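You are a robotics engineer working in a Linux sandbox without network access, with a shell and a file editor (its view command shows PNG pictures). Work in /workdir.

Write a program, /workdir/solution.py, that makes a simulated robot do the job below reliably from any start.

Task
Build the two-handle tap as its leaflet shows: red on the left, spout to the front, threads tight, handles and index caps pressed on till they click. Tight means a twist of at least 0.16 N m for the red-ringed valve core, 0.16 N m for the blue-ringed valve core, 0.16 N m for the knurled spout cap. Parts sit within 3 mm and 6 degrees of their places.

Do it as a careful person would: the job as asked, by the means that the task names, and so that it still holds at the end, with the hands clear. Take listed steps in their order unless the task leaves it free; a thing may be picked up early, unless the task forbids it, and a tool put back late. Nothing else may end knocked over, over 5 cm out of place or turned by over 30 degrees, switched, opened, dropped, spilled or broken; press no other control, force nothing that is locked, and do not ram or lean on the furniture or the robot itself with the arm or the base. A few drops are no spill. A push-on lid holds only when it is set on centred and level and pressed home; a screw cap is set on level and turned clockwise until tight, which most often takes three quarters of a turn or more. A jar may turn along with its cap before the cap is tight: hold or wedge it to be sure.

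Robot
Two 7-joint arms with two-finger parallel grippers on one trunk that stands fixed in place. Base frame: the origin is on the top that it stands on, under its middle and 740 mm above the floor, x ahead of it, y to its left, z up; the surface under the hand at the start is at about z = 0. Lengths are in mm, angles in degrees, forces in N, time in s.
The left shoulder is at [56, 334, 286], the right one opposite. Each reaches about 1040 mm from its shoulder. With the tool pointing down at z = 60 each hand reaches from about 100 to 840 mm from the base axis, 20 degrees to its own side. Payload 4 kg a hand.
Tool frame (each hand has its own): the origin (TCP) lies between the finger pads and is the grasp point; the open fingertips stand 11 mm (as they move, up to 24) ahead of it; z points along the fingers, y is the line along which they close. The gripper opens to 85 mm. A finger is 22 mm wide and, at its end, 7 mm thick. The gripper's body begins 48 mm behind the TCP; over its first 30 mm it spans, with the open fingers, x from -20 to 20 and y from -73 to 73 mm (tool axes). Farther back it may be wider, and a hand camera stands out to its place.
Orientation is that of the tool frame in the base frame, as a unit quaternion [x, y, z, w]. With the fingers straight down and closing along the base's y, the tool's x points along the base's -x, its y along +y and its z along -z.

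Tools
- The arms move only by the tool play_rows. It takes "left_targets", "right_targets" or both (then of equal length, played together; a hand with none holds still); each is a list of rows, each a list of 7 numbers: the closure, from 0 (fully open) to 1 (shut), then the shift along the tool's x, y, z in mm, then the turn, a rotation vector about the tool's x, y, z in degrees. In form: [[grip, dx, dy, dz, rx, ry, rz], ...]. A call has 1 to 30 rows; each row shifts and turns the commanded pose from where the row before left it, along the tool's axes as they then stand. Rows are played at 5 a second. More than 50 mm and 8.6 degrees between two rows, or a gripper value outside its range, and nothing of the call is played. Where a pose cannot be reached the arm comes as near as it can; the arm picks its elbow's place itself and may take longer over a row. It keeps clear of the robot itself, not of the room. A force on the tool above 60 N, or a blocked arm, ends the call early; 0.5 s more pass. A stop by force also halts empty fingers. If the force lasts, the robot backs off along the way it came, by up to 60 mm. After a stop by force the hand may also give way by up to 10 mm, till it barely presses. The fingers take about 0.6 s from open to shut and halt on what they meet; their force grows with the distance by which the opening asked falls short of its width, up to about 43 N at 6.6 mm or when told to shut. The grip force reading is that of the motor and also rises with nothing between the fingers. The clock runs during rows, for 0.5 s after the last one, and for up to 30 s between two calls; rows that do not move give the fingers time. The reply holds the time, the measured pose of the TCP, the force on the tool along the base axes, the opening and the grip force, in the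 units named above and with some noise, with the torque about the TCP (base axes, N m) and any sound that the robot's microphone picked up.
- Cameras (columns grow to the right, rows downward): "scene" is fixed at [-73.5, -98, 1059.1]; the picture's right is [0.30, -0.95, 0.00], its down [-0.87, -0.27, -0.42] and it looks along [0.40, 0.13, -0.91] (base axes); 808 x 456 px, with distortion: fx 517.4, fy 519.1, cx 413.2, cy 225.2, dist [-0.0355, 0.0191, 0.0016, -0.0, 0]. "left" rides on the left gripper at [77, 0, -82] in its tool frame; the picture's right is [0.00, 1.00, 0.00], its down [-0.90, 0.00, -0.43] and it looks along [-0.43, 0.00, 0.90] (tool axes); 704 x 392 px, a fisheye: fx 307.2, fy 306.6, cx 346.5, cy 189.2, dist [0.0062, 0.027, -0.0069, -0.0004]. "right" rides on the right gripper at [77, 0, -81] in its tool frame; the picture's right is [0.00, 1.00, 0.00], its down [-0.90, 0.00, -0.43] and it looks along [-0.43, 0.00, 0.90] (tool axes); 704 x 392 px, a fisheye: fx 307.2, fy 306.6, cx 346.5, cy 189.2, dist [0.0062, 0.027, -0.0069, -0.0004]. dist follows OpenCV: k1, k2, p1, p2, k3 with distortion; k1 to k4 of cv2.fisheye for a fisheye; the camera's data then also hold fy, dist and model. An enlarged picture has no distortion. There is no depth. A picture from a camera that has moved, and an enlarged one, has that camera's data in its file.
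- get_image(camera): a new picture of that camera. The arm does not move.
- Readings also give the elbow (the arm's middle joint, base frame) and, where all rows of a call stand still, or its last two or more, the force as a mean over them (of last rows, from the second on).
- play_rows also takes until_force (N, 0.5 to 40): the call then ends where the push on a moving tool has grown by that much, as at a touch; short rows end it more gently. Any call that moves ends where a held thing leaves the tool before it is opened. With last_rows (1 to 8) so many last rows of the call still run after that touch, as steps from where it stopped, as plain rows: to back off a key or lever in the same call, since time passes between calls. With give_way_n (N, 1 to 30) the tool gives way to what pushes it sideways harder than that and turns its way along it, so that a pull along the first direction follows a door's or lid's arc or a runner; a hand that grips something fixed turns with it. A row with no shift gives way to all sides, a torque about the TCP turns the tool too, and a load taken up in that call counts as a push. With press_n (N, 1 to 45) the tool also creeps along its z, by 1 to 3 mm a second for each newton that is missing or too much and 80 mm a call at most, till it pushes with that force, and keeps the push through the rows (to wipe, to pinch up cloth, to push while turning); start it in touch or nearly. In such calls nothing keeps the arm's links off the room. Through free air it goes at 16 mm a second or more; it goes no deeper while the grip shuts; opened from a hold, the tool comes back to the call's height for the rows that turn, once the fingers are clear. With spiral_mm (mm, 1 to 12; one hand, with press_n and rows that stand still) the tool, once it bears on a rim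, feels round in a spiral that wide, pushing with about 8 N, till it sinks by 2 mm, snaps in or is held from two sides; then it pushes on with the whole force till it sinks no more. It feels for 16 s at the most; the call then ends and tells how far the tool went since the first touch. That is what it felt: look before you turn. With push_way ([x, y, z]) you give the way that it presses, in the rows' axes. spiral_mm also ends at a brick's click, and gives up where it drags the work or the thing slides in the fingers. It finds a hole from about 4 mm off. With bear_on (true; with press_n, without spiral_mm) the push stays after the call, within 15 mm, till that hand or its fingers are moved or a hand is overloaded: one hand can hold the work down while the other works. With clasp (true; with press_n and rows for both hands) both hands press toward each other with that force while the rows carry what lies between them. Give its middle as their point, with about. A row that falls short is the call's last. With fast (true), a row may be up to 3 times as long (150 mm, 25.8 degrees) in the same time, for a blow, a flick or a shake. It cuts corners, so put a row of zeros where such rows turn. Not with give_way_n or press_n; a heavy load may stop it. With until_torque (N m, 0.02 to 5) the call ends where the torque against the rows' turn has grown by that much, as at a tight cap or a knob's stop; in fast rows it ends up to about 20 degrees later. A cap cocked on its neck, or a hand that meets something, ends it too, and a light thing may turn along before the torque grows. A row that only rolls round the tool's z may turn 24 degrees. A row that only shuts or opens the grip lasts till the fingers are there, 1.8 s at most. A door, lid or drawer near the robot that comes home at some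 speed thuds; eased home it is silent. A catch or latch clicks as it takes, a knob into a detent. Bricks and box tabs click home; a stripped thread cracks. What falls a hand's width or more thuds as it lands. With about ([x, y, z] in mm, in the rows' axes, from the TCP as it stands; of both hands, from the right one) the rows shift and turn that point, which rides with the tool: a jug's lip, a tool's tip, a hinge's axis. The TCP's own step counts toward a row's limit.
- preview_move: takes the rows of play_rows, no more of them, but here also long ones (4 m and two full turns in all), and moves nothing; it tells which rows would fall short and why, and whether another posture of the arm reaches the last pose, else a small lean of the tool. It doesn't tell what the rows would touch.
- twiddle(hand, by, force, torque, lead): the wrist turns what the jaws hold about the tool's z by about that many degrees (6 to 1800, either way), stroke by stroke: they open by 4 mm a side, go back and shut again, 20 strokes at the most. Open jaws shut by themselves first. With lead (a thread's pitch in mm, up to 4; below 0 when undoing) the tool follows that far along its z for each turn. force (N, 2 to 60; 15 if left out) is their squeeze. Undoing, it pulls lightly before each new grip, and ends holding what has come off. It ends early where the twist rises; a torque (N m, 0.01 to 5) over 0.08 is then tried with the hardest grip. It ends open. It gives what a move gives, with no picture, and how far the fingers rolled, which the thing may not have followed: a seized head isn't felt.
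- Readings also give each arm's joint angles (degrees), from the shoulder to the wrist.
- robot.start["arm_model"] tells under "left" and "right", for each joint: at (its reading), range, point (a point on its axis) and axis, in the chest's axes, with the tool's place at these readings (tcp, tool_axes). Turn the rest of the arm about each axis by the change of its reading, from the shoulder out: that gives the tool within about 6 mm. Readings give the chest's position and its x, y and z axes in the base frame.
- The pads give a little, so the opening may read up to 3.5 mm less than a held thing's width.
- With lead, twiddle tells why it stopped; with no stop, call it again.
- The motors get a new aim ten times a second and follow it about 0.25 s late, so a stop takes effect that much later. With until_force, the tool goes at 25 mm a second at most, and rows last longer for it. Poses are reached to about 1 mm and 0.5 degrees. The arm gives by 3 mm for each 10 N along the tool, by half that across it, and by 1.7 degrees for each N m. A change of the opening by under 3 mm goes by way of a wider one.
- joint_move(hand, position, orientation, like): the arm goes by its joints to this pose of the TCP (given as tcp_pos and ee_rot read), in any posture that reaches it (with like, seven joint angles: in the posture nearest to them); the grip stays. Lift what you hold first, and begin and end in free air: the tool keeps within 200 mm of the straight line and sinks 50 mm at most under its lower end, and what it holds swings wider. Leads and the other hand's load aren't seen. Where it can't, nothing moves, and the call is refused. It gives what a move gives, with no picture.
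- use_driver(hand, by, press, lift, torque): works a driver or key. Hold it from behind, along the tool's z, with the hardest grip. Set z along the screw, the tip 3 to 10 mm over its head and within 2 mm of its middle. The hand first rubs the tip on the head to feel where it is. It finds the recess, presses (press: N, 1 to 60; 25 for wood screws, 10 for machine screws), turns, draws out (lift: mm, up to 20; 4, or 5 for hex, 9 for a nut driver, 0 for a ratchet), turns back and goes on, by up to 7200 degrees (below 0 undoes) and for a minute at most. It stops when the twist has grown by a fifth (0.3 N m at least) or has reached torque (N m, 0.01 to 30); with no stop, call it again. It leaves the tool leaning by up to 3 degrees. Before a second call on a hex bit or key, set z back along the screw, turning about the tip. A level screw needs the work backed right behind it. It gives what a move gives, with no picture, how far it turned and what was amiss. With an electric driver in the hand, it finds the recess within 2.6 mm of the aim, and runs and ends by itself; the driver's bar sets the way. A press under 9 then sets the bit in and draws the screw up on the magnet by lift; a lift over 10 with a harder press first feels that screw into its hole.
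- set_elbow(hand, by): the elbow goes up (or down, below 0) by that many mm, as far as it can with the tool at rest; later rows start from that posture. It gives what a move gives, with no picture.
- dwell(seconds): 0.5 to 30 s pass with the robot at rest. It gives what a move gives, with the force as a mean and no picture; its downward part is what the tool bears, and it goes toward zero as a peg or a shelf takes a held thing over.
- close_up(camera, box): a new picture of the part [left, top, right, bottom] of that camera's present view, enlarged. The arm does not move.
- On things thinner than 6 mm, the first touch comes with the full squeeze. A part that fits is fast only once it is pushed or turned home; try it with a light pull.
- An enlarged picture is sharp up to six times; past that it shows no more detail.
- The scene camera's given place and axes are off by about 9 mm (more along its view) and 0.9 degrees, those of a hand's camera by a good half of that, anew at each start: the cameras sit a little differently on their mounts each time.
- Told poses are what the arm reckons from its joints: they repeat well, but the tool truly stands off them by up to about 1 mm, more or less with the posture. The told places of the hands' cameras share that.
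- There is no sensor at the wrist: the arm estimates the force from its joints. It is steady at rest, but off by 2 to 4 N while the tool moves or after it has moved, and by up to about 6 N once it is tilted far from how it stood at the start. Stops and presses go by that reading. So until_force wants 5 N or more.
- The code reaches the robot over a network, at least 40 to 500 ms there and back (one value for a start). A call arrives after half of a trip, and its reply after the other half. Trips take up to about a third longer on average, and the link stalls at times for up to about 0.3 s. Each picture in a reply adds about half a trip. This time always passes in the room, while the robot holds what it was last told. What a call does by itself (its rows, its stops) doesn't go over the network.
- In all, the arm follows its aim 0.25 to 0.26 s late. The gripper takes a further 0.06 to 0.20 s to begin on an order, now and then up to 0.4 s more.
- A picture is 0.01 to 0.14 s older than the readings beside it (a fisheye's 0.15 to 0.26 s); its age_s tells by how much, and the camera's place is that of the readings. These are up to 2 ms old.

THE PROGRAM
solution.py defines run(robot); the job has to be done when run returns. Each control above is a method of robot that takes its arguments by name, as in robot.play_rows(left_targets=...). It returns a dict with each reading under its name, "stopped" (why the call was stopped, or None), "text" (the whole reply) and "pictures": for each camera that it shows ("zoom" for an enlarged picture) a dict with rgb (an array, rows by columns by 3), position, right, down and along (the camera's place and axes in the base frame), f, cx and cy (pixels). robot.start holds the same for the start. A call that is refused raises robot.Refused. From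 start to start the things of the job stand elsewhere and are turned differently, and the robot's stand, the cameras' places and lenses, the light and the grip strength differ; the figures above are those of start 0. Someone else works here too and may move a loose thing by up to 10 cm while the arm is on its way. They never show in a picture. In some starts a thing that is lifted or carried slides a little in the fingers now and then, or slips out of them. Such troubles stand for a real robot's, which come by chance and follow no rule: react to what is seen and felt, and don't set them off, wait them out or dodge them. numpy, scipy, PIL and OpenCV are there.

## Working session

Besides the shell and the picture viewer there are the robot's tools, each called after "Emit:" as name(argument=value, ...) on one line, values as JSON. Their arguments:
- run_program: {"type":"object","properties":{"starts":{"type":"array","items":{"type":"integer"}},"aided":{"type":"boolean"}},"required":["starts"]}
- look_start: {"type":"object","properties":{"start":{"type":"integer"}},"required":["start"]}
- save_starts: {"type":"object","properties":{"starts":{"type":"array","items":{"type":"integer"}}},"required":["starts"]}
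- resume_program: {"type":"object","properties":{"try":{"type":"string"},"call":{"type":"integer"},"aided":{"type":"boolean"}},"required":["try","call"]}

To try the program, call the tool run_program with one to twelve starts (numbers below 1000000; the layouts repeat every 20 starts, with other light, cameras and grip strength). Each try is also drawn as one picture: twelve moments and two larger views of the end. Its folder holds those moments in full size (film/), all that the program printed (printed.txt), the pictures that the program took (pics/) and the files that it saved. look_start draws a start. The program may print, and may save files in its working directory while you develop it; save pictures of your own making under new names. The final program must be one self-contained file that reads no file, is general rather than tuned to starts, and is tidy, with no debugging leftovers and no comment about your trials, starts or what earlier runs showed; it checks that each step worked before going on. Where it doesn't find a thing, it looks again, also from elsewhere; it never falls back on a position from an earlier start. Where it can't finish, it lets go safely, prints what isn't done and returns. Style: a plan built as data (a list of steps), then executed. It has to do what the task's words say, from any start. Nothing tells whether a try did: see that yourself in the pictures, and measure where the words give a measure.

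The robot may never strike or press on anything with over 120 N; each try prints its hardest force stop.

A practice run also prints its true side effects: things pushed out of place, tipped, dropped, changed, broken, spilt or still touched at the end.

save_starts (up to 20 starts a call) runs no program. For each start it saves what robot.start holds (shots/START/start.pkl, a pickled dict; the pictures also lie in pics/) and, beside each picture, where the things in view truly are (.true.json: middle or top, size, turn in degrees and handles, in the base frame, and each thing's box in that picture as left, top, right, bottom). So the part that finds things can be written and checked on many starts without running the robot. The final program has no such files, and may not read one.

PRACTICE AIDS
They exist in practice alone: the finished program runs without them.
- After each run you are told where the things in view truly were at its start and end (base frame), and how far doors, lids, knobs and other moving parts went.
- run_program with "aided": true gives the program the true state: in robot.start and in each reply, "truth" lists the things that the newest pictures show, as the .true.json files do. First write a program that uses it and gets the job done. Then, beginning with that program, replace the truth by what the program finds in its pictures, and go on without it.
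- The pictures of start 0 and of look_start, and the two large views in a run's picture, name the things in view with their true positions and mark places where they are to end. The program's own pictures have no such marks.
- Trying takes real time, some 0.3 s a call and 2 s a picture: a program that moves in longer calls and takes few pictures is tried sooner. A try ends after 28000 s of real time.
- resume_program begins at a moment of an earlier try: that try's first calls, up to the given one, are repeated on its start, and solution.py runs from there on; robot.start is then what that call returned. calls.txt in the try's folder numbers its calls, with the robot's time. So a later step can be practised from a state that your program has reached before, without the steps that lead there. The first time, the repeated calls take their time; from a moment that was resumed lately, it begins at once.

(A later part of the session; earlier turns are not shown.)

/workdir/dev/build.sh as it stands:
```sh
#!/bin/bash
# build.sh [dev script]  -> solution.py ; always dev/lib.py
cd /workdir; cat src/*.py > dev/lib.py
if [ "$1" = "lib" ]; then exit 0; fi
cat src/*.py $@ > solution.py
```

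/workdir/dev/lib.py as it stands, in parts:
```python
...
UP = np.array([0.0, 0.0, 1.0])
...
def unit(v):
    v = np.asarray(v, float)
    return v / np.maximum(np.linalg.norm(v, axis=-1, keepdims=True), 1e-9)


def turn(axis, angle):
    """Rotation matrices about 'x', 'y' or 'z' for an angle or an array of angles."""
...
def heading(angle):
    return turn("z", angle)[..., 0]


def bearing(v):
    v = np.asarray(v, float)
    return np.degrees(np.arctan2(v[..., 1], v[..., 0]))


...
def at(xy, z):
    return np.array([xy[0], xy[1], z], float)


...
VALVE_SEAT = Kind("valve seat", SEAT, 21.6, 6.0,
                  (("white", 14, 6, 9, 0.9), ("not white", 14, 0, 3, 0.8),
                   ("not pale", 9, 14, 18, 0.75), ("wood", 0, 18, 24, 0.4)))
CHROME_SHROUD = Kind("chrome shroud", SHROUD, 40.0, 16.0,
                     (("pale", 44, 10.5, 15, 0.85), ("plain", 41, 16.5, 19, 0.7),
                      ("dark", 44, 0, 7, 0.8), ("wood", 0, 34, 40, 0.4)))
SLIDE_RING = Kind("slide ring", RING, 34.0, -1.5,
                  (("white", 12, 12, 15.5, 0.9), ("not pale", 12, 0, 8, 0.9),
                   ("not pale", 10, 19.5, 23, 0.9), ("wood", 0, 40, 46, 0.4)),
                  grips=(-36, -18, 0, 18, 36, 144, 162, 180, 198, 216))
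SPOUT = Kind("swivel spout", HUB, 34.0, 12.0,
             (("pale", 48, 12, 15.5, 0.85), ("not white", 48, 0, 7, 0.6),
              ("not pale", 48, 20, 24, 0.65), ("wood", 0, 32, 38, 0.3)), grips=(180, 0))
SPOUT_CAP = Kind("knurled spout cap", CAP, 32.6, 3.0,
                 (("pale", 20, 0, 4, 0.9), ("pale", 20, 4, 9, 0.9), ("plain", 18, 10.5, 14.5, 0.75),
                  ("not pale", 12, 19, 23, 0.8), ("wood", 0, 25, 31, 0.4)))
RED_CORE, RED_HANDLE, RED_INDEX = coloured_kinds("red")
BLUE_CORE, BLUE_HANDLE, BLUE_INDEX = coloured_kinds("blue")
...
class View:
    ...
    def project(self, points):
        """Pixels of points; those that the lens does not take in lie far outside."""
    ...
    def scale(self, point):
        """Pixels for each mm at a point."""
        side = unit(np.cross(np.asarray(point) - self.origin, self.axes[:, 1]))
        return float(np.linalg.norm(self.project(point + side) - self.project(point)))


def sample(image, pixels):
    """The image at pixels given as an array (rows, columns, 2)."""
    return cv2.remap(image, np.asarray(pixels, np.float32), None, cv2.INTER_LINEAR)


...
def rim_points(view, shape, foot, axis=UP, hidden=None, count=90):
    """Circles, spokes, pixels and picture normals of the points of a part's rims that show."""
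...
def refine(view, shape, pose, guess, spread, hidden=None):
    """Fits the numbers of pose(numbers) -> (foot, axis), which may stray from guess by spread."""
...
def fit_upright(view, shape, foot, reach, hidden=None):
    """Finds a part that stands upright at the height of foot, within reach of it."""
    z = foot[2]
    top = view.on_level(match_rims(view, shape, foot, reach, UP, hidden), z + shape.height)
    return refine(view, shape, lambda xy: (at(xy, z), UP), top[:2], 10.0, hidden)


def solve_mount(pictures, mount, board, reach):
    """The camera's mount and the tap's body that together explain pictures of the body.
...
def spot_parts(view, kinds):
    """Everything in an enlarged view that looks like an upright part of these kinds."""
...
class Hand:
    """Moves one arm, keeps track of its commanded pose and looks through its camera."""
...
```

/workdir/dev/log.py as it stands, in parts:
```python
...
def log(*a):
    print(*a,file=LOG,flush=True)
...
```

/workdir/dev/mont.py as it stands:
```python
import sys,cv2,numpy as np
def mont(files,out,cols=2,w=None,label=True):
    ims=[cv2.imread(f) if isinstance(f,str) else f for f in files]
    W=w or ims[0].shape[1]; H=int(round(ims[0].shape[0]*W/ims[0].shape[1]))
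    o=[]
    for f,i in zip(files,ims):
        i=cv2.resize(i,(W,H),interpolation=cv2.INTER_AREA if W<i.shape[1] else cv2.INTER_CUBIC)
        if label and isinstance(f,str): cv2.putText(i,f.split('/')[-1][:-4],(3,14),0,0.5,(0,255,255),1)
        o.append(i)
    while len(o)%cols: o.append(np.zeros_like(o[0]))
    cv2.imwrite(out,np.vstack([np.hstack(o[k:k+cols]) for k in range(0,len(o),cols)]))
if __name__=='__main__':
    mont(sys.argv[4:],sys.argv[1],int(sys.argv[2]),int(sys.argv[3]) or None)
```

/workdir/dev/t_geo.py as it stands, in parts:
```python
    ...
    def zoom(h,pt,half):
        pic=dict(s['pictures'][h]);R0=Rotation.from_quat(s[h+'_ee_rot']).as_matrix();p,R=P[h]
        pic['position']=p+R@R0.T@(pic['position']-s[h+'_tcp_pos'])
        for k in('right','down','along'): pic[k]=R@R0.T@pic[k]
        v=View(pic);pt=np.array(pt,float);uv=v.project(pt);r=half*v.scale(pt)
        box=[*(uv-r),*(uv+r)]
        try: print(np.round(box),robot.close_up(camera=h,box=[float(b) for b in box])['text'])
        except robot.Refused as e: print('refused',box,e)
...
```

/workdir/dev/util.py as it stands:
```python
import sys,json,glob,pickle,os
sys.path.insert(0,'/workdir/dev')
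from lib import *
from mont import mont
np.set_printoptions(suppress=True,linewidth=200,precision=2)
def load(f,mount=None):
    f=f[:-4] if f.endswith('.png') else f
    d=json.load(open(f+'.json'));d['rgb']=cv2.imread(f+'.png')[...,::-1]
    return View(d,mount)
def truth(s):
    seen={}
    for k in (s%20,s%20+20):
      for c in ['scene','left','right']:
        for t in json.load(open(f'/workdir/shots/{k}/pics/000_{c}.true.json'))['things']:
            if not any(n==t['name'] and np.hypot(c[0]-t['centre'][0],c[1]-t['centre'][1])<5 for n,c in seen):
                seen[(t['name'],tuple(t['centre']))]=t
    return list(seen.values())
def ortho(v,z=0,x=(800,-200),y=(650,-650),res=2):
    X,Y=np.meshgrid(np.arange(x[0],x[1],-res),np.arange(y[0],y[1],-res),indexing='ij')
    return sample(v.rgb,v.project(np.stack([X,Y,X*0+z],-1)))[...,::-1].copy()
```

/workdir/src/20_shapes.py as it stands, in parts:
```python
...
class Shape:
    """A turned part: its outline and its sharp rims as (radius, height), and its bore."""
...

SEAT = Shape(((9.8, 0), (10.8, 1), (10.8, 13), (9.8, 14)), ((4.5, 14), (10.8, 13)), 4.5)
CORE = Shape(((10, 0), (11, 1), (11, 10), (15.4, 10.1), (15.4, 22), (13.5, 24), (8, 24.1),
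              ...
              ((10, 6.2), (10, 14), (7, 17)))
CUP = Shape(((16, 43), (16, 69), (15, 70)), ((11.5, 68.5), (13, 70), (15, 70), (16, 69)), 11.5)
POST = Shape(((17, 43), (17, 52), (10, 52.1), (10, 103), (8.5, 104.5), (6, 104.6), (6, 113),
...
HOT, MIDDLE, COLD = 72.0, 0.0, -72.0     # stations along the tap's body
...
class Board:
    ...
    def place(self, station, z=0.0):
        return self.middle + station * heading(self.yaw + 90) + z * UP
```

View /workdir/dev/a.png

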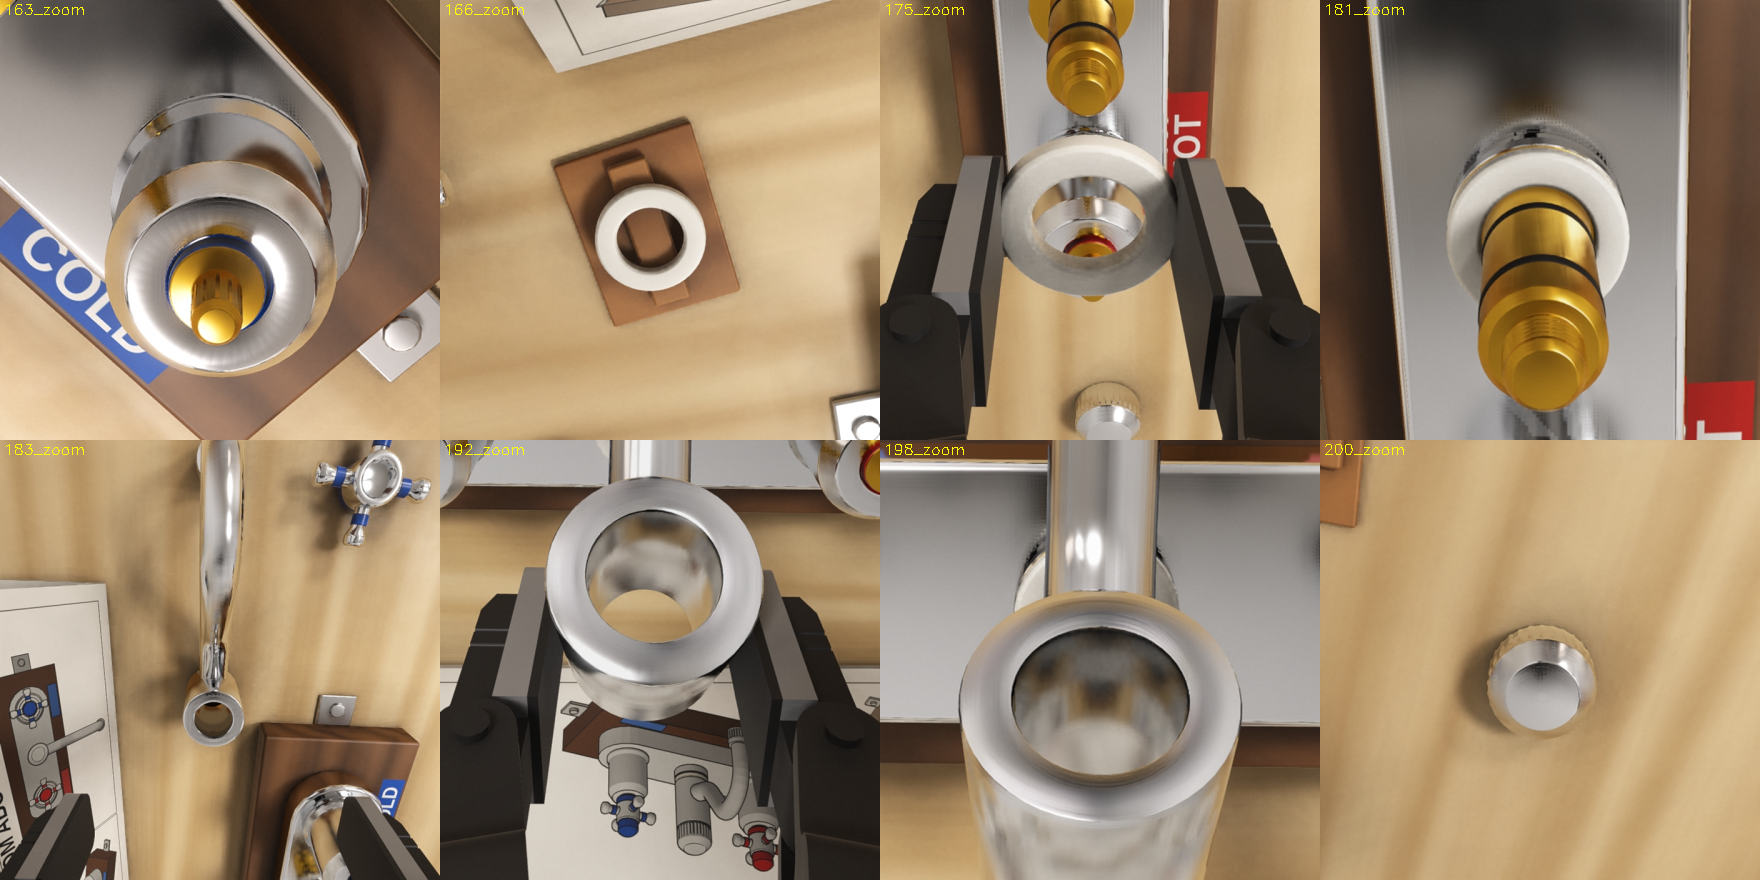

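```bash
cd /workdir
cat > dev/prof.py <<'EOF'
import sys; sys.path.insert(0,'/workdir/dev')
from util import *
from scipy.optimize import minimize
def zooms(d): return sorted(glob.glob(f'/workdir/runs/{d}/pics/*zoom.png'))
def calib(d,first):
    P=[load(f).picture for f in zooms(d)[first:first+5]]
    for p in P: p['rgb']=np.ascontiguousarray(p['rgb'])
    V=[load(f) for f in zooms(d)[:4]]
    b=max(map(spot_board,V),key=lambda x:x[0])[1];m=np.zeros(6)
    for n,reach in ((1,30),(5,22),(5,3)): m,b,w=solve_mount(P[:n],m,b,reach)
    return m,b,w
def energy(v):
    im=cv2.GaussianBlur(v.rgb.astype(np.float32),(0,0),1.0)
    gx,gy=(cv2.Sobel(im,-1,d,1-d,scale=.125) for d in(1,0))
    def E(foot,r,z,a=np.arange(0,360,3)):
        r=np.atleast_1d(r)[:,None,None];z=np.atleast_1d(z)[:,None,None]
        p=v.project(foot+r*heading(a)+z*UP);t=unit(v.project(foot+r*heading(a+.5)+z*UP)-p)
        X,Y=sample(gx,p),sample(gy,p)
        n=((X*t[...,1:]-Y*t[...,:1])**2).sum(-1);tt=((X*t[...,:1]+Y*t[...,1:])**2).sum(-1)
        return (np.sqrt(np.sqrt(n))-np.sqrt(np.sqrt(tt))).mean(-1)
    return E
def profile(v,foot,r,z,n=7):
    E=energy(v)
    best=max(((E(foot+[dx,dy,0],[rr],[z])[0],dx,dy,rr) for dx in np.arange(-3,3.1,.4) for dy in np.arange(-3,3.1,.4) for rr in r+np.arange(-.9,1,.3)))
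    o=minimize(lambda q:-E(foot+[q[0],q[1],0],[q[2]],[z])[0],best[1:],method='Nelder-Mead',options=dict(initial_simplex=np.array(best[1:])+np.vstack([np.zeros(3),.2*np.eye(3)]))).x
    foot=foot+[o[0],o[1],0]
    R,Z=np.meshgrid(np.arange(2,24,.1),np.arange(-1,z+2,.25))
    S=np.concatenate([E(foot,a,b) for a,b in zip(R,Z)]).reshape(R.shape)
    pk=np.argwhere(S==ndimage.maximum_filter(S,7));pk=sorted(pk,key=lambda k:-S[tuple(k)])[:n]
    return foot,[(round(float(R[tuple(k)]),1),round(float(Z[tuple(k)]),2),round(float(S[tuple(k)]),1)) for k in pk]
def overlay(v,shape,foot,axis=UP,hidden=None,size=440,rad=None):
    k=size/2/((rad or shape.radius*1.3+shape.height*.3)*v.scale(foot+axis*shape.height/2))
    c=v.project(foot+axis*shape.height/2)
    M=np.array([[k,0,size/2-k*c[0]],[0,k,size/2-k*c[1]]])
    im=cv2.warpAffine(v.rgb[...,::-1],M,(size,size),flags=cv2.INTER_CUBIC)
    for p in rim_points(v,shape,foot,axis,hidden,60)[2]: cv2.circle(im,tuple(np.round((M@[*p,1])*4).astype(int)),4,(0,255,0),-1,cv2.LINE_AA,2)
    return im
def grid(ims,cols,out='/workdir/dev/a.png'):
    ims=ims+[ims[0]*0]*(-len(ims)%cols)
    cv2.imwrite(out,np.vstack([np.hstack(ims[i:i+cols]) for i in range(0,len(ims),cols)]))
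EOF
dev/build.sh lib; grep " cu " runs/012_start0/log.txt | awk '{printf "%s%s ",$3,$5}'; cat > /tmp/a.py <<'EOF'
import sys; sys.path.insert(0,'dev')
from prof import *
d='012_start0';F=zooms(d)
L=calib(d,8);R=calib(d,13);print(L,R,sep='\n');pickle.dump((L,R),open('dev/cal0.pkl','wb'))
for k,m,kind,r,z in ((18,R,VALVE_SEAT,4.5,14),(24,R,RED_CORE,13.5,24),(27,R,BLUE_CORE,13.5,24),(30,L,CHROME_SHROUD,9,44),(33,R,CHROME_SHROUD,9,44),(36,L,SLIDE_RING,10.6,4.2),(39,L,SPOUT,10.6,48),(42,L,SPOUT_CAP,10.5,20),(39,L,BLUE_HANDLE,7.5,24)):
    v=load(F[k],m[0]);ps=spot_parts(v,[kind])
    if not ps: print(kind.name,'none');continue
    p=max(ps,key=lambda p:p.score)
    print(kind.name,p.foot,*profile(v,p.foot,r,z))
EOF
python /tmp/a.py
```

```text
lpic0 lpic1 rpic2 rpic3 lpic4 lpic5 rpic6 rpic7 lpic8 lpic9 lpic10 lpic11 lpic12 rpic13 rpic14 rpic15 rpic16 rpic17 rpic18 rpic19 rpic20 rpic21 rpic22 rpic23 rpic24 rpic25 rpic26 rpic27 rpic28 rpic29 lpic30 lpic31 lpic32 rpic33 rpic34 rpic35 lpic36 lpic37 lpic38 lpic39 lpic40 lpic41 lpic42 (array([-4.57, -0.7 , -7.27,  0.31, -0.31, -0.39]), Board(middle=array([356.46,  -1.28,   0.  ]), yaw=np.float64(-0.10568634905907852)), np.float64(0.2820366248510311))
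(array([-1.23,  1.04,  2.24, -0.28, -0.18, -0.67]), Board(middle=array([356.72,   0.25,   0.  ]), yaw=np.float64(-0.009952621205358739)), np.float64(0.304256534299185))
valve seat [196.58 223.45   0.  ] [196.78 223.43   0.  ] [(4.6, 14.0, 7.5), (10.8, 12.75, 3.9), (9.9, 15.0, 3.4), (11.0, 6.5, 2.9), (9.5, 0.75, 2.3), (2.3, 6.75, 2.3), (10.1, -1.0, 1.8)]
red-ringed valve core [286.08 273.29   0.  ] [285.53 274.3    0.  ] [(13.8, 24.0, 3.9), (14.0, 25.5, 3.5), (15.2, 22.5, 2.9), (14.7, 21.0, 2.2), (15.7, 18.75, 1.9), (15.5, 12.75, 1.2), (13.6, 17.25, 1.0)]
blue-ringed valve core [ 268.45 -100.38    0.  ] [ 268.94 -101.3     0.  ] [(13.8, 24.0, 5.4), (15.1, 23.0, 3.2), (15.7, 19.25, 2.6), (16.6, 17.0, 2.2), (15.6, 13.25, 1.4), (11.4, 16.0, 1.2), (10.8, 14.0, 1.2)]
chrome shroud [296.59 170.48   0.  ] [295.77 171.17   0.  ] [(8.9, 44.0, 5.3), (15.9, 44.25, 3.5), (20.0, 37.75, 2.6), (9.7, 40.0, 2.1), (10.2, 41.5, 1.9), (12.3, 34.25, 1.7), (3.9, 30.75, 1.7)]
chrome shroud [ 340.84 -360.66    0.  ] [ 340.59 -358.6     0.  ] [(8.9, 44.0, 4.7), (15.7, 43.75, 3.5), (20.0, 37.75, 3.1), (12.4, 43.75, 3.0), (11.9, 45.25, 2.7), (19.6, 36.25, 2.6), (14.1, 38.75, 2.2)]
slide ring [445.96 193.59   7.  ] [446.07 193.83   7.  ] [(10.5, 4.25, 5.8), (17.0, 4.25, 5.4), (6.5, 2.75, 1.4), (5.2, 6.0, 1.2), (23.8, 0.5, 0.9), (21.1, 6.0, 0.8), (22.1, 4.5, 0.8)]
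swivel spout [ 440.66 -146.48    0.  ] [ 440.61 -146.6     0.  ] [(10.5, 48.0, 5.1), (16.5, 49.0, 3.4), (16.9, 47.75, 3.3), (11.6, 48.0, 3.1), (15.9, 47.25, 3.1), (10.2, 43.75, 2.5), (7.4, 39.25, 2.3)]
knurled spout cap [350.67 240.57   0.  ] [349.88 243.12   0.  ] [(10.9, 20.0, 3.9), (16.3, 14.5, 2.2), (17.3, 4.75, 1.8), (15.2, 10.5, 1.8), (18.0, 3.75, 1.4), (3.6, -1.0, 1.1), (18.7, 9.25, 1.0)]
blue-ringed cross handle [ 368.31 -263.52    0.  ] [ 367.52 -264.18    0.  ] [(9.3, 22.25, 4.4), (9.9, 24.0, 4.1), (8.5, 24.0, 3.9), (11.4, 20.75, 3.4), (9.0, 25.75, 3.1), (10.8, 19.0, 3.0), (2.5, 8.75, 2.3)]
```

```bash
cd /workdir && python - <<'EOF'
s=open('src/20_shapes.py').read()
a=s.index("SEAT = Shape");b=s.index("CUP = Shape")
s=s[:a]+'''SEAT = Shape(((9.8, 0), (10.8, 1), (10.8, 13), (9.8, 14)), ((4.6, 14), (10.8, 12.8)), 4.6)
CORE = Shape(((10, 0), (11, 1), (11, 12), (15.4, 12.1), (15.4, 22), (13.8, 24), (8, 24.1),
              (8, 31), (4, 31.1), (4, 44.5), (3, 45.5)), ((13.8, 24), (8, 31), (3, 45.5)))
SHROUD = Shape(((22, 0), (22, 2), (20, 5), (20, 38), (16, 44)),
               ((8.9, 44), (15.8, 44), (20, 37.8)), 8.9)
RING = Shape(((16.2, 0), (17, 0.8), (17, 4.2), (16.2, 5)), ((10.5, 4.2), (17, 4.2)), 10.5)
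HUB = Shape(((17, 0), (17, 47.5), (16.5, 48)), ((10.5, 48), (17, 47.5)), 10.5)
CAP = Shape(((16.4, 0), (16.4, 14.5), (11, 20)), ((10.9, 20), (15.6, 15.5)))
HANDLE = Shape(((11.5, 0), (11.5, 22), (10, 24)), ((7.3, 23), (8.5, 24), (10, 24)), 7.3)
INDEX = Shape(((6.2, 0), (7, 0.8), (7, 6), (10, 6.1), (10, 14), (7, 17)),
              ((10, 6.2), (10, 14), (7, 17)))
'''+s[b:]
open('src/20_shapes.py','w').write(s)
EOF
dev/build.sh lib; cat > /tmp/a.py <<'EOF'
import sys; sys.path.insert(0,'dev')
from prof import *
d='012_start0';F=zooms(d);L,R=pickle.load(open('dev/cal0.pkl','rb'))
st=pickle.load(open('shots/0/start.pkl','rb'))
class Rb: start=st
H={id(L):Hand(Rb,'left'),id(R):Hand(Rb,'right')}
ims=[]
for k,m,kind in ((24,R,RED_CORE),(42,L,SPOUT_CAP),(39,L,BLUE_HANDLE)):
    v=load(F[k],m[0]);p=max(spot_parts(v,[kind]),key=lambda p:p.score);f=fit_upright(v,kind.shape,p.foot,5);print(kind.name,f.foot,f.quality)
    ims.append(overlay(v,kind.shape,f.foot))
for k,m,kind,s,z in ((26,R,RED_CORE,HOT,58),):
    v=load(F[k],m[0]);f=fit_upright(v,kind.shape,m[1].place(s,z),5);print(kind.name,f.foot,f.quality);ims.append(overlay(v,kind.shape,f.foot))
for k,m,kind,z in ((19,R,VALVE_SEAT,30.3),(22,R,VALVE_SEAT,30.3),(25,R,RED_CORE,35.3),(28,R,BLUE_CORE,35.3),(31,L,CHROME_SHROUD,38.2),(34,R,CHROME_SHROUD,38.2),(37,L,SLIDE_RING,21.8)):
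    h=H[id(m)];v=load(F[k],m[0]);t=load(F[k]);A=t.axes@h.camera_axes.T;P=t.origin-A@h.camera_place
    f=fit_upright(v,kind.shape,P+A@[0,0,z],8);print(kind.name,(f.foot-P)@A,round(f.quality,2),end=' ')
    f0=(f.foot-P)@A
    f=refine(v,kind.shape,lambda n:(P+A@(f0+n),-A[:,2]),np.zeros(3),5);print((f.foot-P)@A,round(f.quality,2),end=' ')
    g=refine(v,kind.shape,lambda n:(P+A@(f0+n[:3]),-A@turn('y',n[3])[:,2]),np.zeros(4),5);print((g.foot-P)@A,(g.axis@A*57.3)[0].round(1),round(g.quality,2))
    ims.append(overlay(v,kind.shape,f.foot,f.axis))
grid(ims,4)
EOF
python /tmp/a.py; grep -A1 "in hand" runs/012_start0/log.txt | grep TRUTH
```

```text
red-ringed valve core [285.83 274.18   0.  ] 0.7607843137254902
knurled spout cap [349.9  243.12   0.  ] 0.5166666666666667
blue-ringed cross handle [ 367.59 -264.32    0.  ] 0.5
red-ringed valve core [356.43  72.54  58.  ] 0.7607843137254902
valve seat [-0.22  0.57 30.3 ] 0.73 [-0.6   0.6  30.75] 0.74 [-1.19  0.63 31.33] 0.6 0.75
valve seat [-2.59  0.56 30.3 ] 0.79 [-2.76  0.58 30.53] 0.8 [-3.95  0.6  31.68] 1.2 0.8
red-ringed valve core [-0.91  0.65 35.3 ] 0.64 [-1.73  0.82 36.03] 0.58 [-2.34  0.85 35.32] 1.7 0.71
blue-ringed valve core [-2.39  0.75 35.29] 0.54 [-3.26  0.7  36.19] 0.78 [-3.61  0.72 35.68] 1.2 0.78
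chrome shroud [-3.21 -1.34 38.2 ] 0.62 [-2.7  -1.56 37.71] 0.64 [-4.23 -1.52 38.32] 1.2 0.76
chrome shroud [-1.85  0.69 38.19] 0.7 [-1.69  0.65 38.31] 0.72 [-2.83  0.67 38.76] 0.9 0.76
slide ring [-3.29 -1.53 21.78] 0.74 [-2.73 -1.55 21.03] 0.69 [-3.08 -1.54 21.45] 0.4 0.71
   TRUTH valve seat [357.0, 72.0, 157.0] yaw 0.0 tilt 0 [150.0, 164.0] {}
   TRUTH valve seat [356.0, -73.0, 157.0] yaw 53.0 tilt 0 [150.0, 164.0] {}
   TRUTH red-ringed valve core [356.0, 72.0, 167.0] yaw -165.0 tilt 0 [145.0, 190.0] {}
   TRUTH blue-ringed valve core [356.0, -72.0, 167.0] yaw -110.0 tilt 0 [145.0, 190.0] {}
   TRUTH chrome shroud [357.0, 72.0, 164.0] yaw -162.0 tilt 0 [142.0, 186.0] {}
   TRUTH chrome shroud [356.0, -73.0, 164.0] yaw 24.0 tilt 0 [141.0, 186.0] {}
   TRUTH slide ring [356.0, 1.0, 161.0] yaw -165.0 tilt 2 [158.0, 164.0] {}
   TRUTH swivel spout [301.0, 0.0, 130.0] yaw -91.0 tilt 50 [46.0, 213.0] {}
```

View /workdir/dev/a.png

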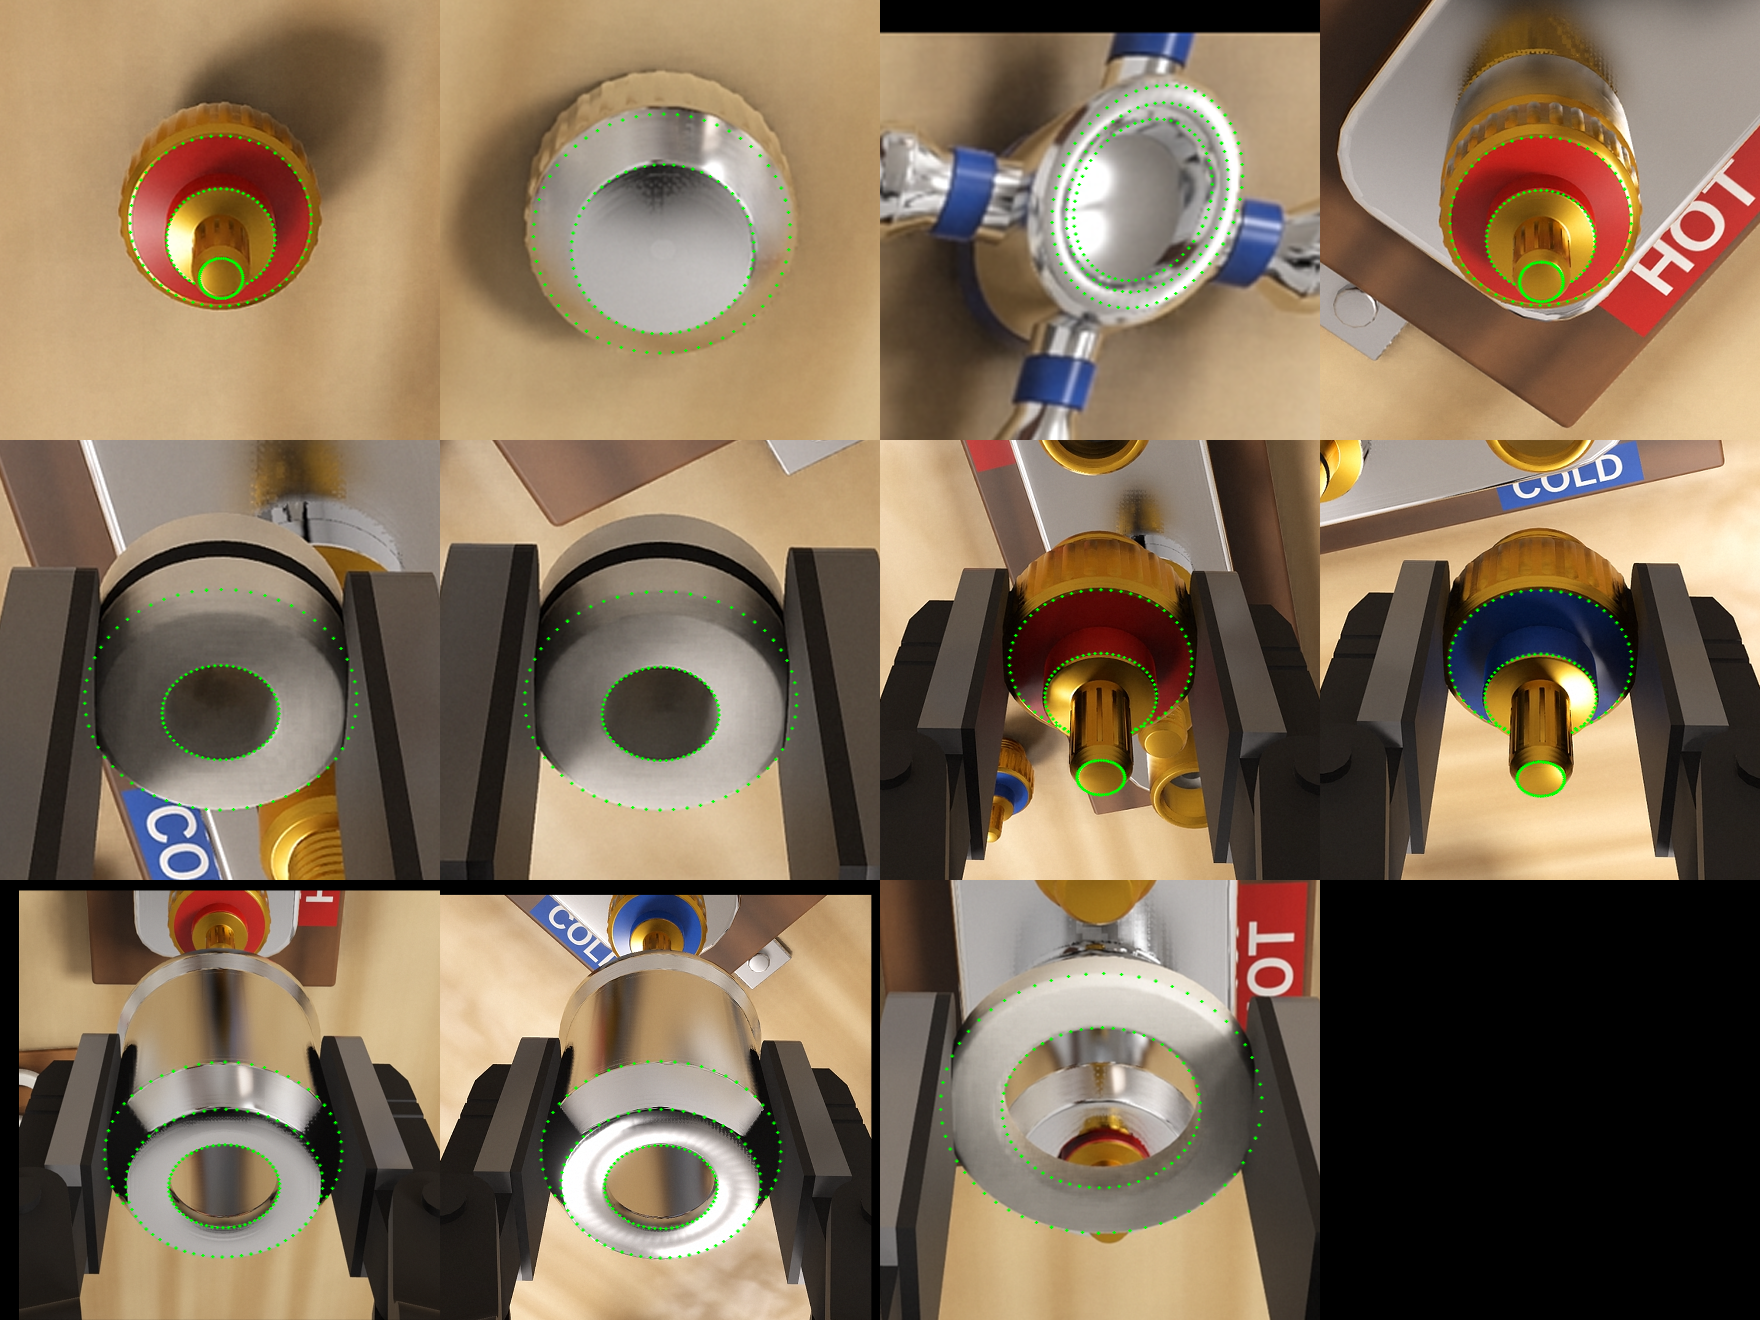

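```bash
cd /workdir && cat > /tmp/b.py <<'EOF'
import sys; sys.path.insert(0,'dev')
from prof import *
d='012_start0';F=zooms(d);L,R=pickle.load(open('dev/cal0.pkl','rb'))
st=pickle.load(open('shots/0/start.pkl','rb'))
class Rb: start=st
H={id(L):Hand(Rb,'left'),id(R):Hand(Rb,'right')}
T=[(357,72),(356,-73),(356,72),(356,-72),(357,72),(356,-73),(356,1)]
for (k,m,kind,z),t0 in zip(((19,R,VALVE_SEAT,30.3),(22,R,VALVE_SEAT,30.3),(25,R,RED_CORE,35.3),(28,R,BLUE_CORE,35.3),(31,L,CHROME_SHROUD,38.2),(34,R,CHROME_SHROUD,38.2),(37,L,SLIDE_RING,21.8)),T):
    h=H[id(m)];v=load(F[k],m[0]);t=load(F[k]);A=t.axes@h.camera_axes.T;P=t.origin-A@h.camera_place
    off=np.array([355.4,0,0])-m[1].middle
    f=fit_upright(v,kind.shape,P+A@[0,0,z],8)
    print(kind.name,'P',P,'yaw',round(bearing(A[:,0])),'tilt',A[2,:2]*57.3,'truth in tool',(at(t0,P[2]-z)-P-off)@A,'seen',(f.foot-P)@A)
print(H[id(L)].camera_place,H[id(L)].camera_axes,H[id(R)].camera_place)
EOF
python /tmp/b.py; sed -n '/===== valve seat/,/===== red/p' runs/012_start0/log.txt | cut -c1-150 | grep -v TRUTH | head -40
```

```text
valve seat P [357.8   72.82 180.02] yaw 75 tilt [-0.13  0.07] truth in tool [-0.35  0.62 30.3 ] seen [-0.22  0.57 30.3 ]
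valve seat P [358.86 -70.31 180.35] yaw 60 tilt [0.07 0.05] truth in tool [-2.91 -0.12 30.3 ] seen [-2.59  0.56 30.3 ]
red-ringed valve core P [357.22  73.85 180.22] yaw 75 tilt [-0.06  0.23] truth in tool [-1.48  0.37 35.3 ] seen [-0.91  0.65 35.3 ]
blue-ringed valve core P [359.73 -72.01 180.1 ] yaw -15 tilt [ 0.11 -0.03] truth in tool [-2.46  0.39 35.29] seen [-2.39  0.75 35.29]
chrome shroud P [356.04  67.93 179.62] yaw -90 tilt [ 0.05 -0.27] truth in tool [-2.83 -1.84 38.21] seen [-3.21 -1.34 38.2 ]
chrome shroud P [357.97 -71.09 180.17] yaw 45 tilt [ 0.36 -0.06] truth in tool [-1.87  0.75 38.19] seen [-1.85  0.69 38.19]
slide ring P [355.42  -3.05 179.4 ] yaw -93 tilt [0.3  0.05] truth in tool [-2.97 -1.51 21.78] seen [-3.29 -1.53 21.78]
[ 76.1   -1.45 -82.2 ] [[ 0.   -0.9  -0.43]
 [ 1.    0.   -0.  ]
 [ 0.   -0.43  0.9 ]] [ 76.04   0.5  -81.05]
===== valve seat 25.470830367
  #35 jm r > t119 p[196.2,221.5,139.3] F[0,0.5,0.7] T0.01 o85.1 q[75,43,-1,74,1,63,29]
  #36 cu r > pic18
valve seat score 1.00 quality 0.94 at [196.8 223.5   0. ] yaw 0.0
grasp right [196.8 223.5  29.9] yaw 105 tilt 0 swivel 0 cost 4.0 gap 39.6
  #37 rows r 1x[0.5,0,0,0] > t121 p[196.4,221.4,139.6] F[-0.2,1.0,0.6] T-0.01 o39.2
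  #38 jm r > t122 p[196.8,223.5,139.7] F[-0.2,1.5,-0.4] T-0.04 o39.2 q[75,44,-1,73,1,64,29]
  #39 rows r 5x[0.5,0,0,16.8] > t124 p[196.9,223.7,55.2] F[-0.6,1.2,-1.2] T-0.08 o39.2
  #40 rows r 6x[0.5,0,0,4.3] until_force=9 > t126 p[197.0,223.0,29.8] F[-0.5,1.2,0.7] T-0.1 o39.2
  #41 rows r 1x[1.0,0,0,0] > t128 p[197.1,223.2,30.3] F[-0.9,0.6,0.8] T-0.12 o20.7
  #42 rows r 6x[1.0,0,0,-18.4] > t130 p[196.4,223.3,140.5] F[-1.5,1.0,0.1] T-0.22 o20.7
  #43 jm r > t132 p[357.0,71.3,179.9] F[0.3,1.6,-0.5] T-0.12 o20.7 q[54,32,0,86,0,61,22]
  #44 cu r > pic19
in hand: expected [ 0.5 -0.  30.3] seen [ 0.4  0.7 29.8] axis [ -0.8  -0.2 -57.3] quality 0.82
  #45 rows r 4x[1.0,0,0,18.9] > t134 p[356.7,71.9,104.9] F[-0.9,1.0,-0.1] T-0.04 o20.7
  #46 rows r 3x[1.0,0,0,2.8] until_force=8 > t135 p[355.8,71.9,97.5] F[-2.8,0.1,4.4] T-0.2 o20.7
   foot z 67.19958503720439 None
  #47 rows r 1x[0.6,0,0,0] > t137 p[356.9,71.6,95.5] F[-0.9,0.7,1.0] T-0.07 o31.6
  #48 rows r 5x[0.6,0,0,-18.8] > t139 p[356.5,72.0,190.1] F[-0.1,1.1,-0.3] T-0.04 o31.6
  #49 rows r 1x[0,0,0,0] > t140 p[356.6,72.1,189.6] F[0.1,0.9,-0.3] T0.03 o85.1
  #50 cu r > pic20
===== valve seat 25.968108856
  #51 jm r > t144 p[397.4,-365.7,140.0] F[-0.9,1.0,0.3] T-0.02 o85.1 q[-6,18,1,120,-1,42,22]
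  #52 cu r > pic21
valve seat score 1.00 quality 0.94 at [ 398.4 -365.4    0. ] yaw 0.0
grasp right [ 398.4 -365.4   29.9] yaw 15 tilt 0 swivel 0 cost 0.0 gap 39.6
  #53 rows r 1x[0.5,0,0,0] > t147 p[397.9,-365.2,139.8] F[-2.6,1.5,-1.0] T-0.32 o39.5
  #54 jm r > t148 p[397.9,-365.2,139.8] F[-2.8,1.4,-1.0] T-0.31 o39.5 q[-6,18,1,120,-1,42,22]
  #55 rows r 5x[0.5,0,0,16.8] > t150 p[397.8,-365.3,55.9] F[-0.1,0.9,0.1] T-0.37 o39.5
  #56 rows r 6x[0.5,0,0,4.3] until_force=9 > t152 p[398.7,-365.6,30.0] F[-1.1,0.1,0.9] T-0.02 o39.5
  #57 rows r 1x[1.0,0,0,0] > t153 p[398.8,-365.6,30.3] F[-0.9,0.1,0.6] T-0.05 o21.3
  #58 rows r 6x[1.0,0,0,-18.4] > t155 p[398.2,-365.9,140.7] F[-1.4,1.5,-0.8] T-0.22 o21.3
  #59 jm r > t158 p[357.2,-71.5,180.3] F[-0.4,0.6,-1.3] T-0.03 o21.3 q[39,20,-2,107,1,53,18]
  #60 cu r > pic22
in hand: expected [-0.3 -0.  30.3] seen [ 0.4  0.4 26.5] axis [  7.4  -0.1 -56.8] quality 0.51
  #61 rows r 4x[1.0,0,0,18.9] > t161 p[356.9,-71.6,103.9] F[0.4,0.5,0.7] T0.06 o21.3
  #62 rows r 3x[1.0,0,0,2.8] until_force=8 > t162 p[356.5,-71.4,96.3] F[-0.3,2.5,0.5] T-0.01 o21.3
   foot z 65.9995931588169 None
  #63 rows r 1x[0.6,0,0,0] > t163 p[356.7,-71.8,96.2] F[0.2,2.0,0.4] T-0.06 o31.9
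  #64 rows r 5x[0.6,0,0,-18.8] > t165 p[356.8,-71.7,190.8] F[-1.3,1.6,-0.3] T-0.08 o31.9
```

```bash
cd /workdir && cat > /tmp/b.py <<'EOF'
import sys,re; sys.path.insert(0,'dev')
from prof import *
d='012_start0';F=zooms(d)
st=pickle.load(open('shots/0/start.pkl','rb'))
class Rb: start=st
H={'l':Hand(Rb,'left'),'r':Hand(Rb,'right')};last={};D={'l':[],'r':[]}
for l in open(f'runs/{d}/log.txt'):
    m=re.match(r'  #\d+ (\w+) ([lr]) .*?> ?(.*)',l)
    if not m: continue
    if m[1]=='cu':
        t=load(F[int(m[3][3:])]);A=t.axes@H[m[2]].camera_axes.T;D[m[2]].append((A,t.origin-last[m[2]],last[m[2]]))
    else: last[m[2]]=np.array(eval(re.search(r'p(\[.*?\])',l)[1]))
for k,v in D.items():
    M=np.vstack([np.hstack([A,np.eye(3)[:,:2]]) for A,_,_ in v]);y=np.concatenate([x for _,x,_ in v])
    s=np.linalg.lstsq(M,y,rcond=None)[0];print(k,s,(M@s-y).reshape(-1,3).std(0))
    if k=='l':
        for A,x,p in v: print(round(bearing(A[:,0])),p,x@A,x-A@[77,0,-82])
for s in range(8):
    Rb.start=pickle.load(open(f'shots/{s}/start.pkl','rb'));print(Hand(Rb,'left').camera_place,Hand(Rb,'right').camera_place)
print(json.load(open('start0/pics/000_left.json')));print(st['left_tcp_pos'],st['pictures']['left']['position'])
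EOF
python /tmp/b.py
```

```text
l [ 77.08   0.15 -81.63   1.1   -1.33] [0.14 0.22 0.3 ]
-13 [400.8 251.2 519.5] [ 78.45   1.16 -81.19] [ 1.31 -1.49 -0.4 ]
-13 [400.8 251.2 519.5] [ 78.41   1.15 -81.11] [ 1.29 -1.49 -0.49]
-20 [374.4 215.5 420.2] [ 78.7    1.12 -81.41] [ 1.17 -1.62 -0.7 ]
-20 [374.4 215.5 420.2] [ 78.64   1.17 -81.46] [ 1.1  -1.65 -0.64]
-48 [362.9  -3.6 259.8] [ 78.45  -0.3  -81.53] [ 1.19 -0.88 -0.46]
72 [347.9   0.2 169.4] [ 76.29   1.47 -81.9 ] [ 1.19 -1.12 -0.1 ]
0 [347.5  72.5 170. ] [ 78.12   1.46 -80.99] [ 1.13 -1.46 -1.01]
0 [347.8 -71.7 169.8] [ 78.03   1.62 -81.88] [ 1.03 -1.62 -0.11]
-158 [347.4   0.4 169.9] [ 76.73  -1.65 -81.67] [ 0.88 -1.43 -0.32]
-30 [296.  171.7 139.9] [ 78.63   1.09 -81.23] [ 0.87 -1.76 -0.77]
-90 [356.6  70.1 180.2] [ 78.28  -0.89 -81.62] [ 0.89 -1.28 -0.37]
-90 [356.4  70.5 189.9] [ 78.56  -1.   -81.45] [ 1.   -1.56 -0.55]
-14 [445.5 194.6 140.1] [ 78.81   1.05 -81.93] [ 1.5  -1.45 -0.05]
-93 [356.1  -0.9 179.7] [ 78.29  -0.88 -81.89] [ 0.81 -1.33 -0.1 ]
-93 [356.   -1.2 190.1] [ 78.58  -1.14 -81.7 ] [ 1.06 -1.64 -0.29]
-88 [ 440.3 -145.5  139.4] [ 78.06  -0.95 -82.15] [ 0.99 -1.02  0.15]
-180 [355.8  -1.3 180.5] [ 75.72  -1.1  -81.92] [ 1.28 -1.09 -0.09]
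-180 [356.   -0.9 189.8] [ 76.08  -1.25 -82.07] [ 0.92 -1.25  0.06]
-75 [352.5 241.3 140. ] [ 78.78  -0.37 -81.36] [ 0.82 -1.63 -0.64]
r [ 77.04   0.08 -81.26   1.32   0.24] [0.21 0.22 0.21]
[ 76.1   -1.45 -82.2 ] [ 76.04   0.5  -81.05]
[ 77.4   1.2 -81.8] [ 77.8   -0.06 -81.6 ]
[ 77.47  -1.64 -81.71] [ 75.74  -0.64 -81.35]
[ 75.96   0.06 -81.55] [ 76.4   0.4 -81.8]
[ 78.46  -0.06 -81.94] [ 77.16  -0.9  -81.35]
[ 76.44   1.31 -81.95] [ 77.84   0.56 -81.25]
[ 77.4   1.3 -81.9] [ 78.    -0.24 -81.4 ]
[ 75.6  -0.8 -81.8] [ 76.04   0.5  -81.35]
{'position': [401.3, 329.5, 448.5], 'right': [-0.0031, 1.0, -0.0012], 'down': [0.9017, 0.0033, 0.4323], 'along': [0.4323, 0.0003, -0.9017], 'f': 307.2, 'cx': 346.5, 'cy': 189.2, 'fy': 306.6, 'dist': [0.0062, 0.027, -0.0069, -0.0004], 'model': 'fisheye', 'age_s': 0.199}
[477.4, 331.1, 366.3] [401.3 329.5 448.5]
```

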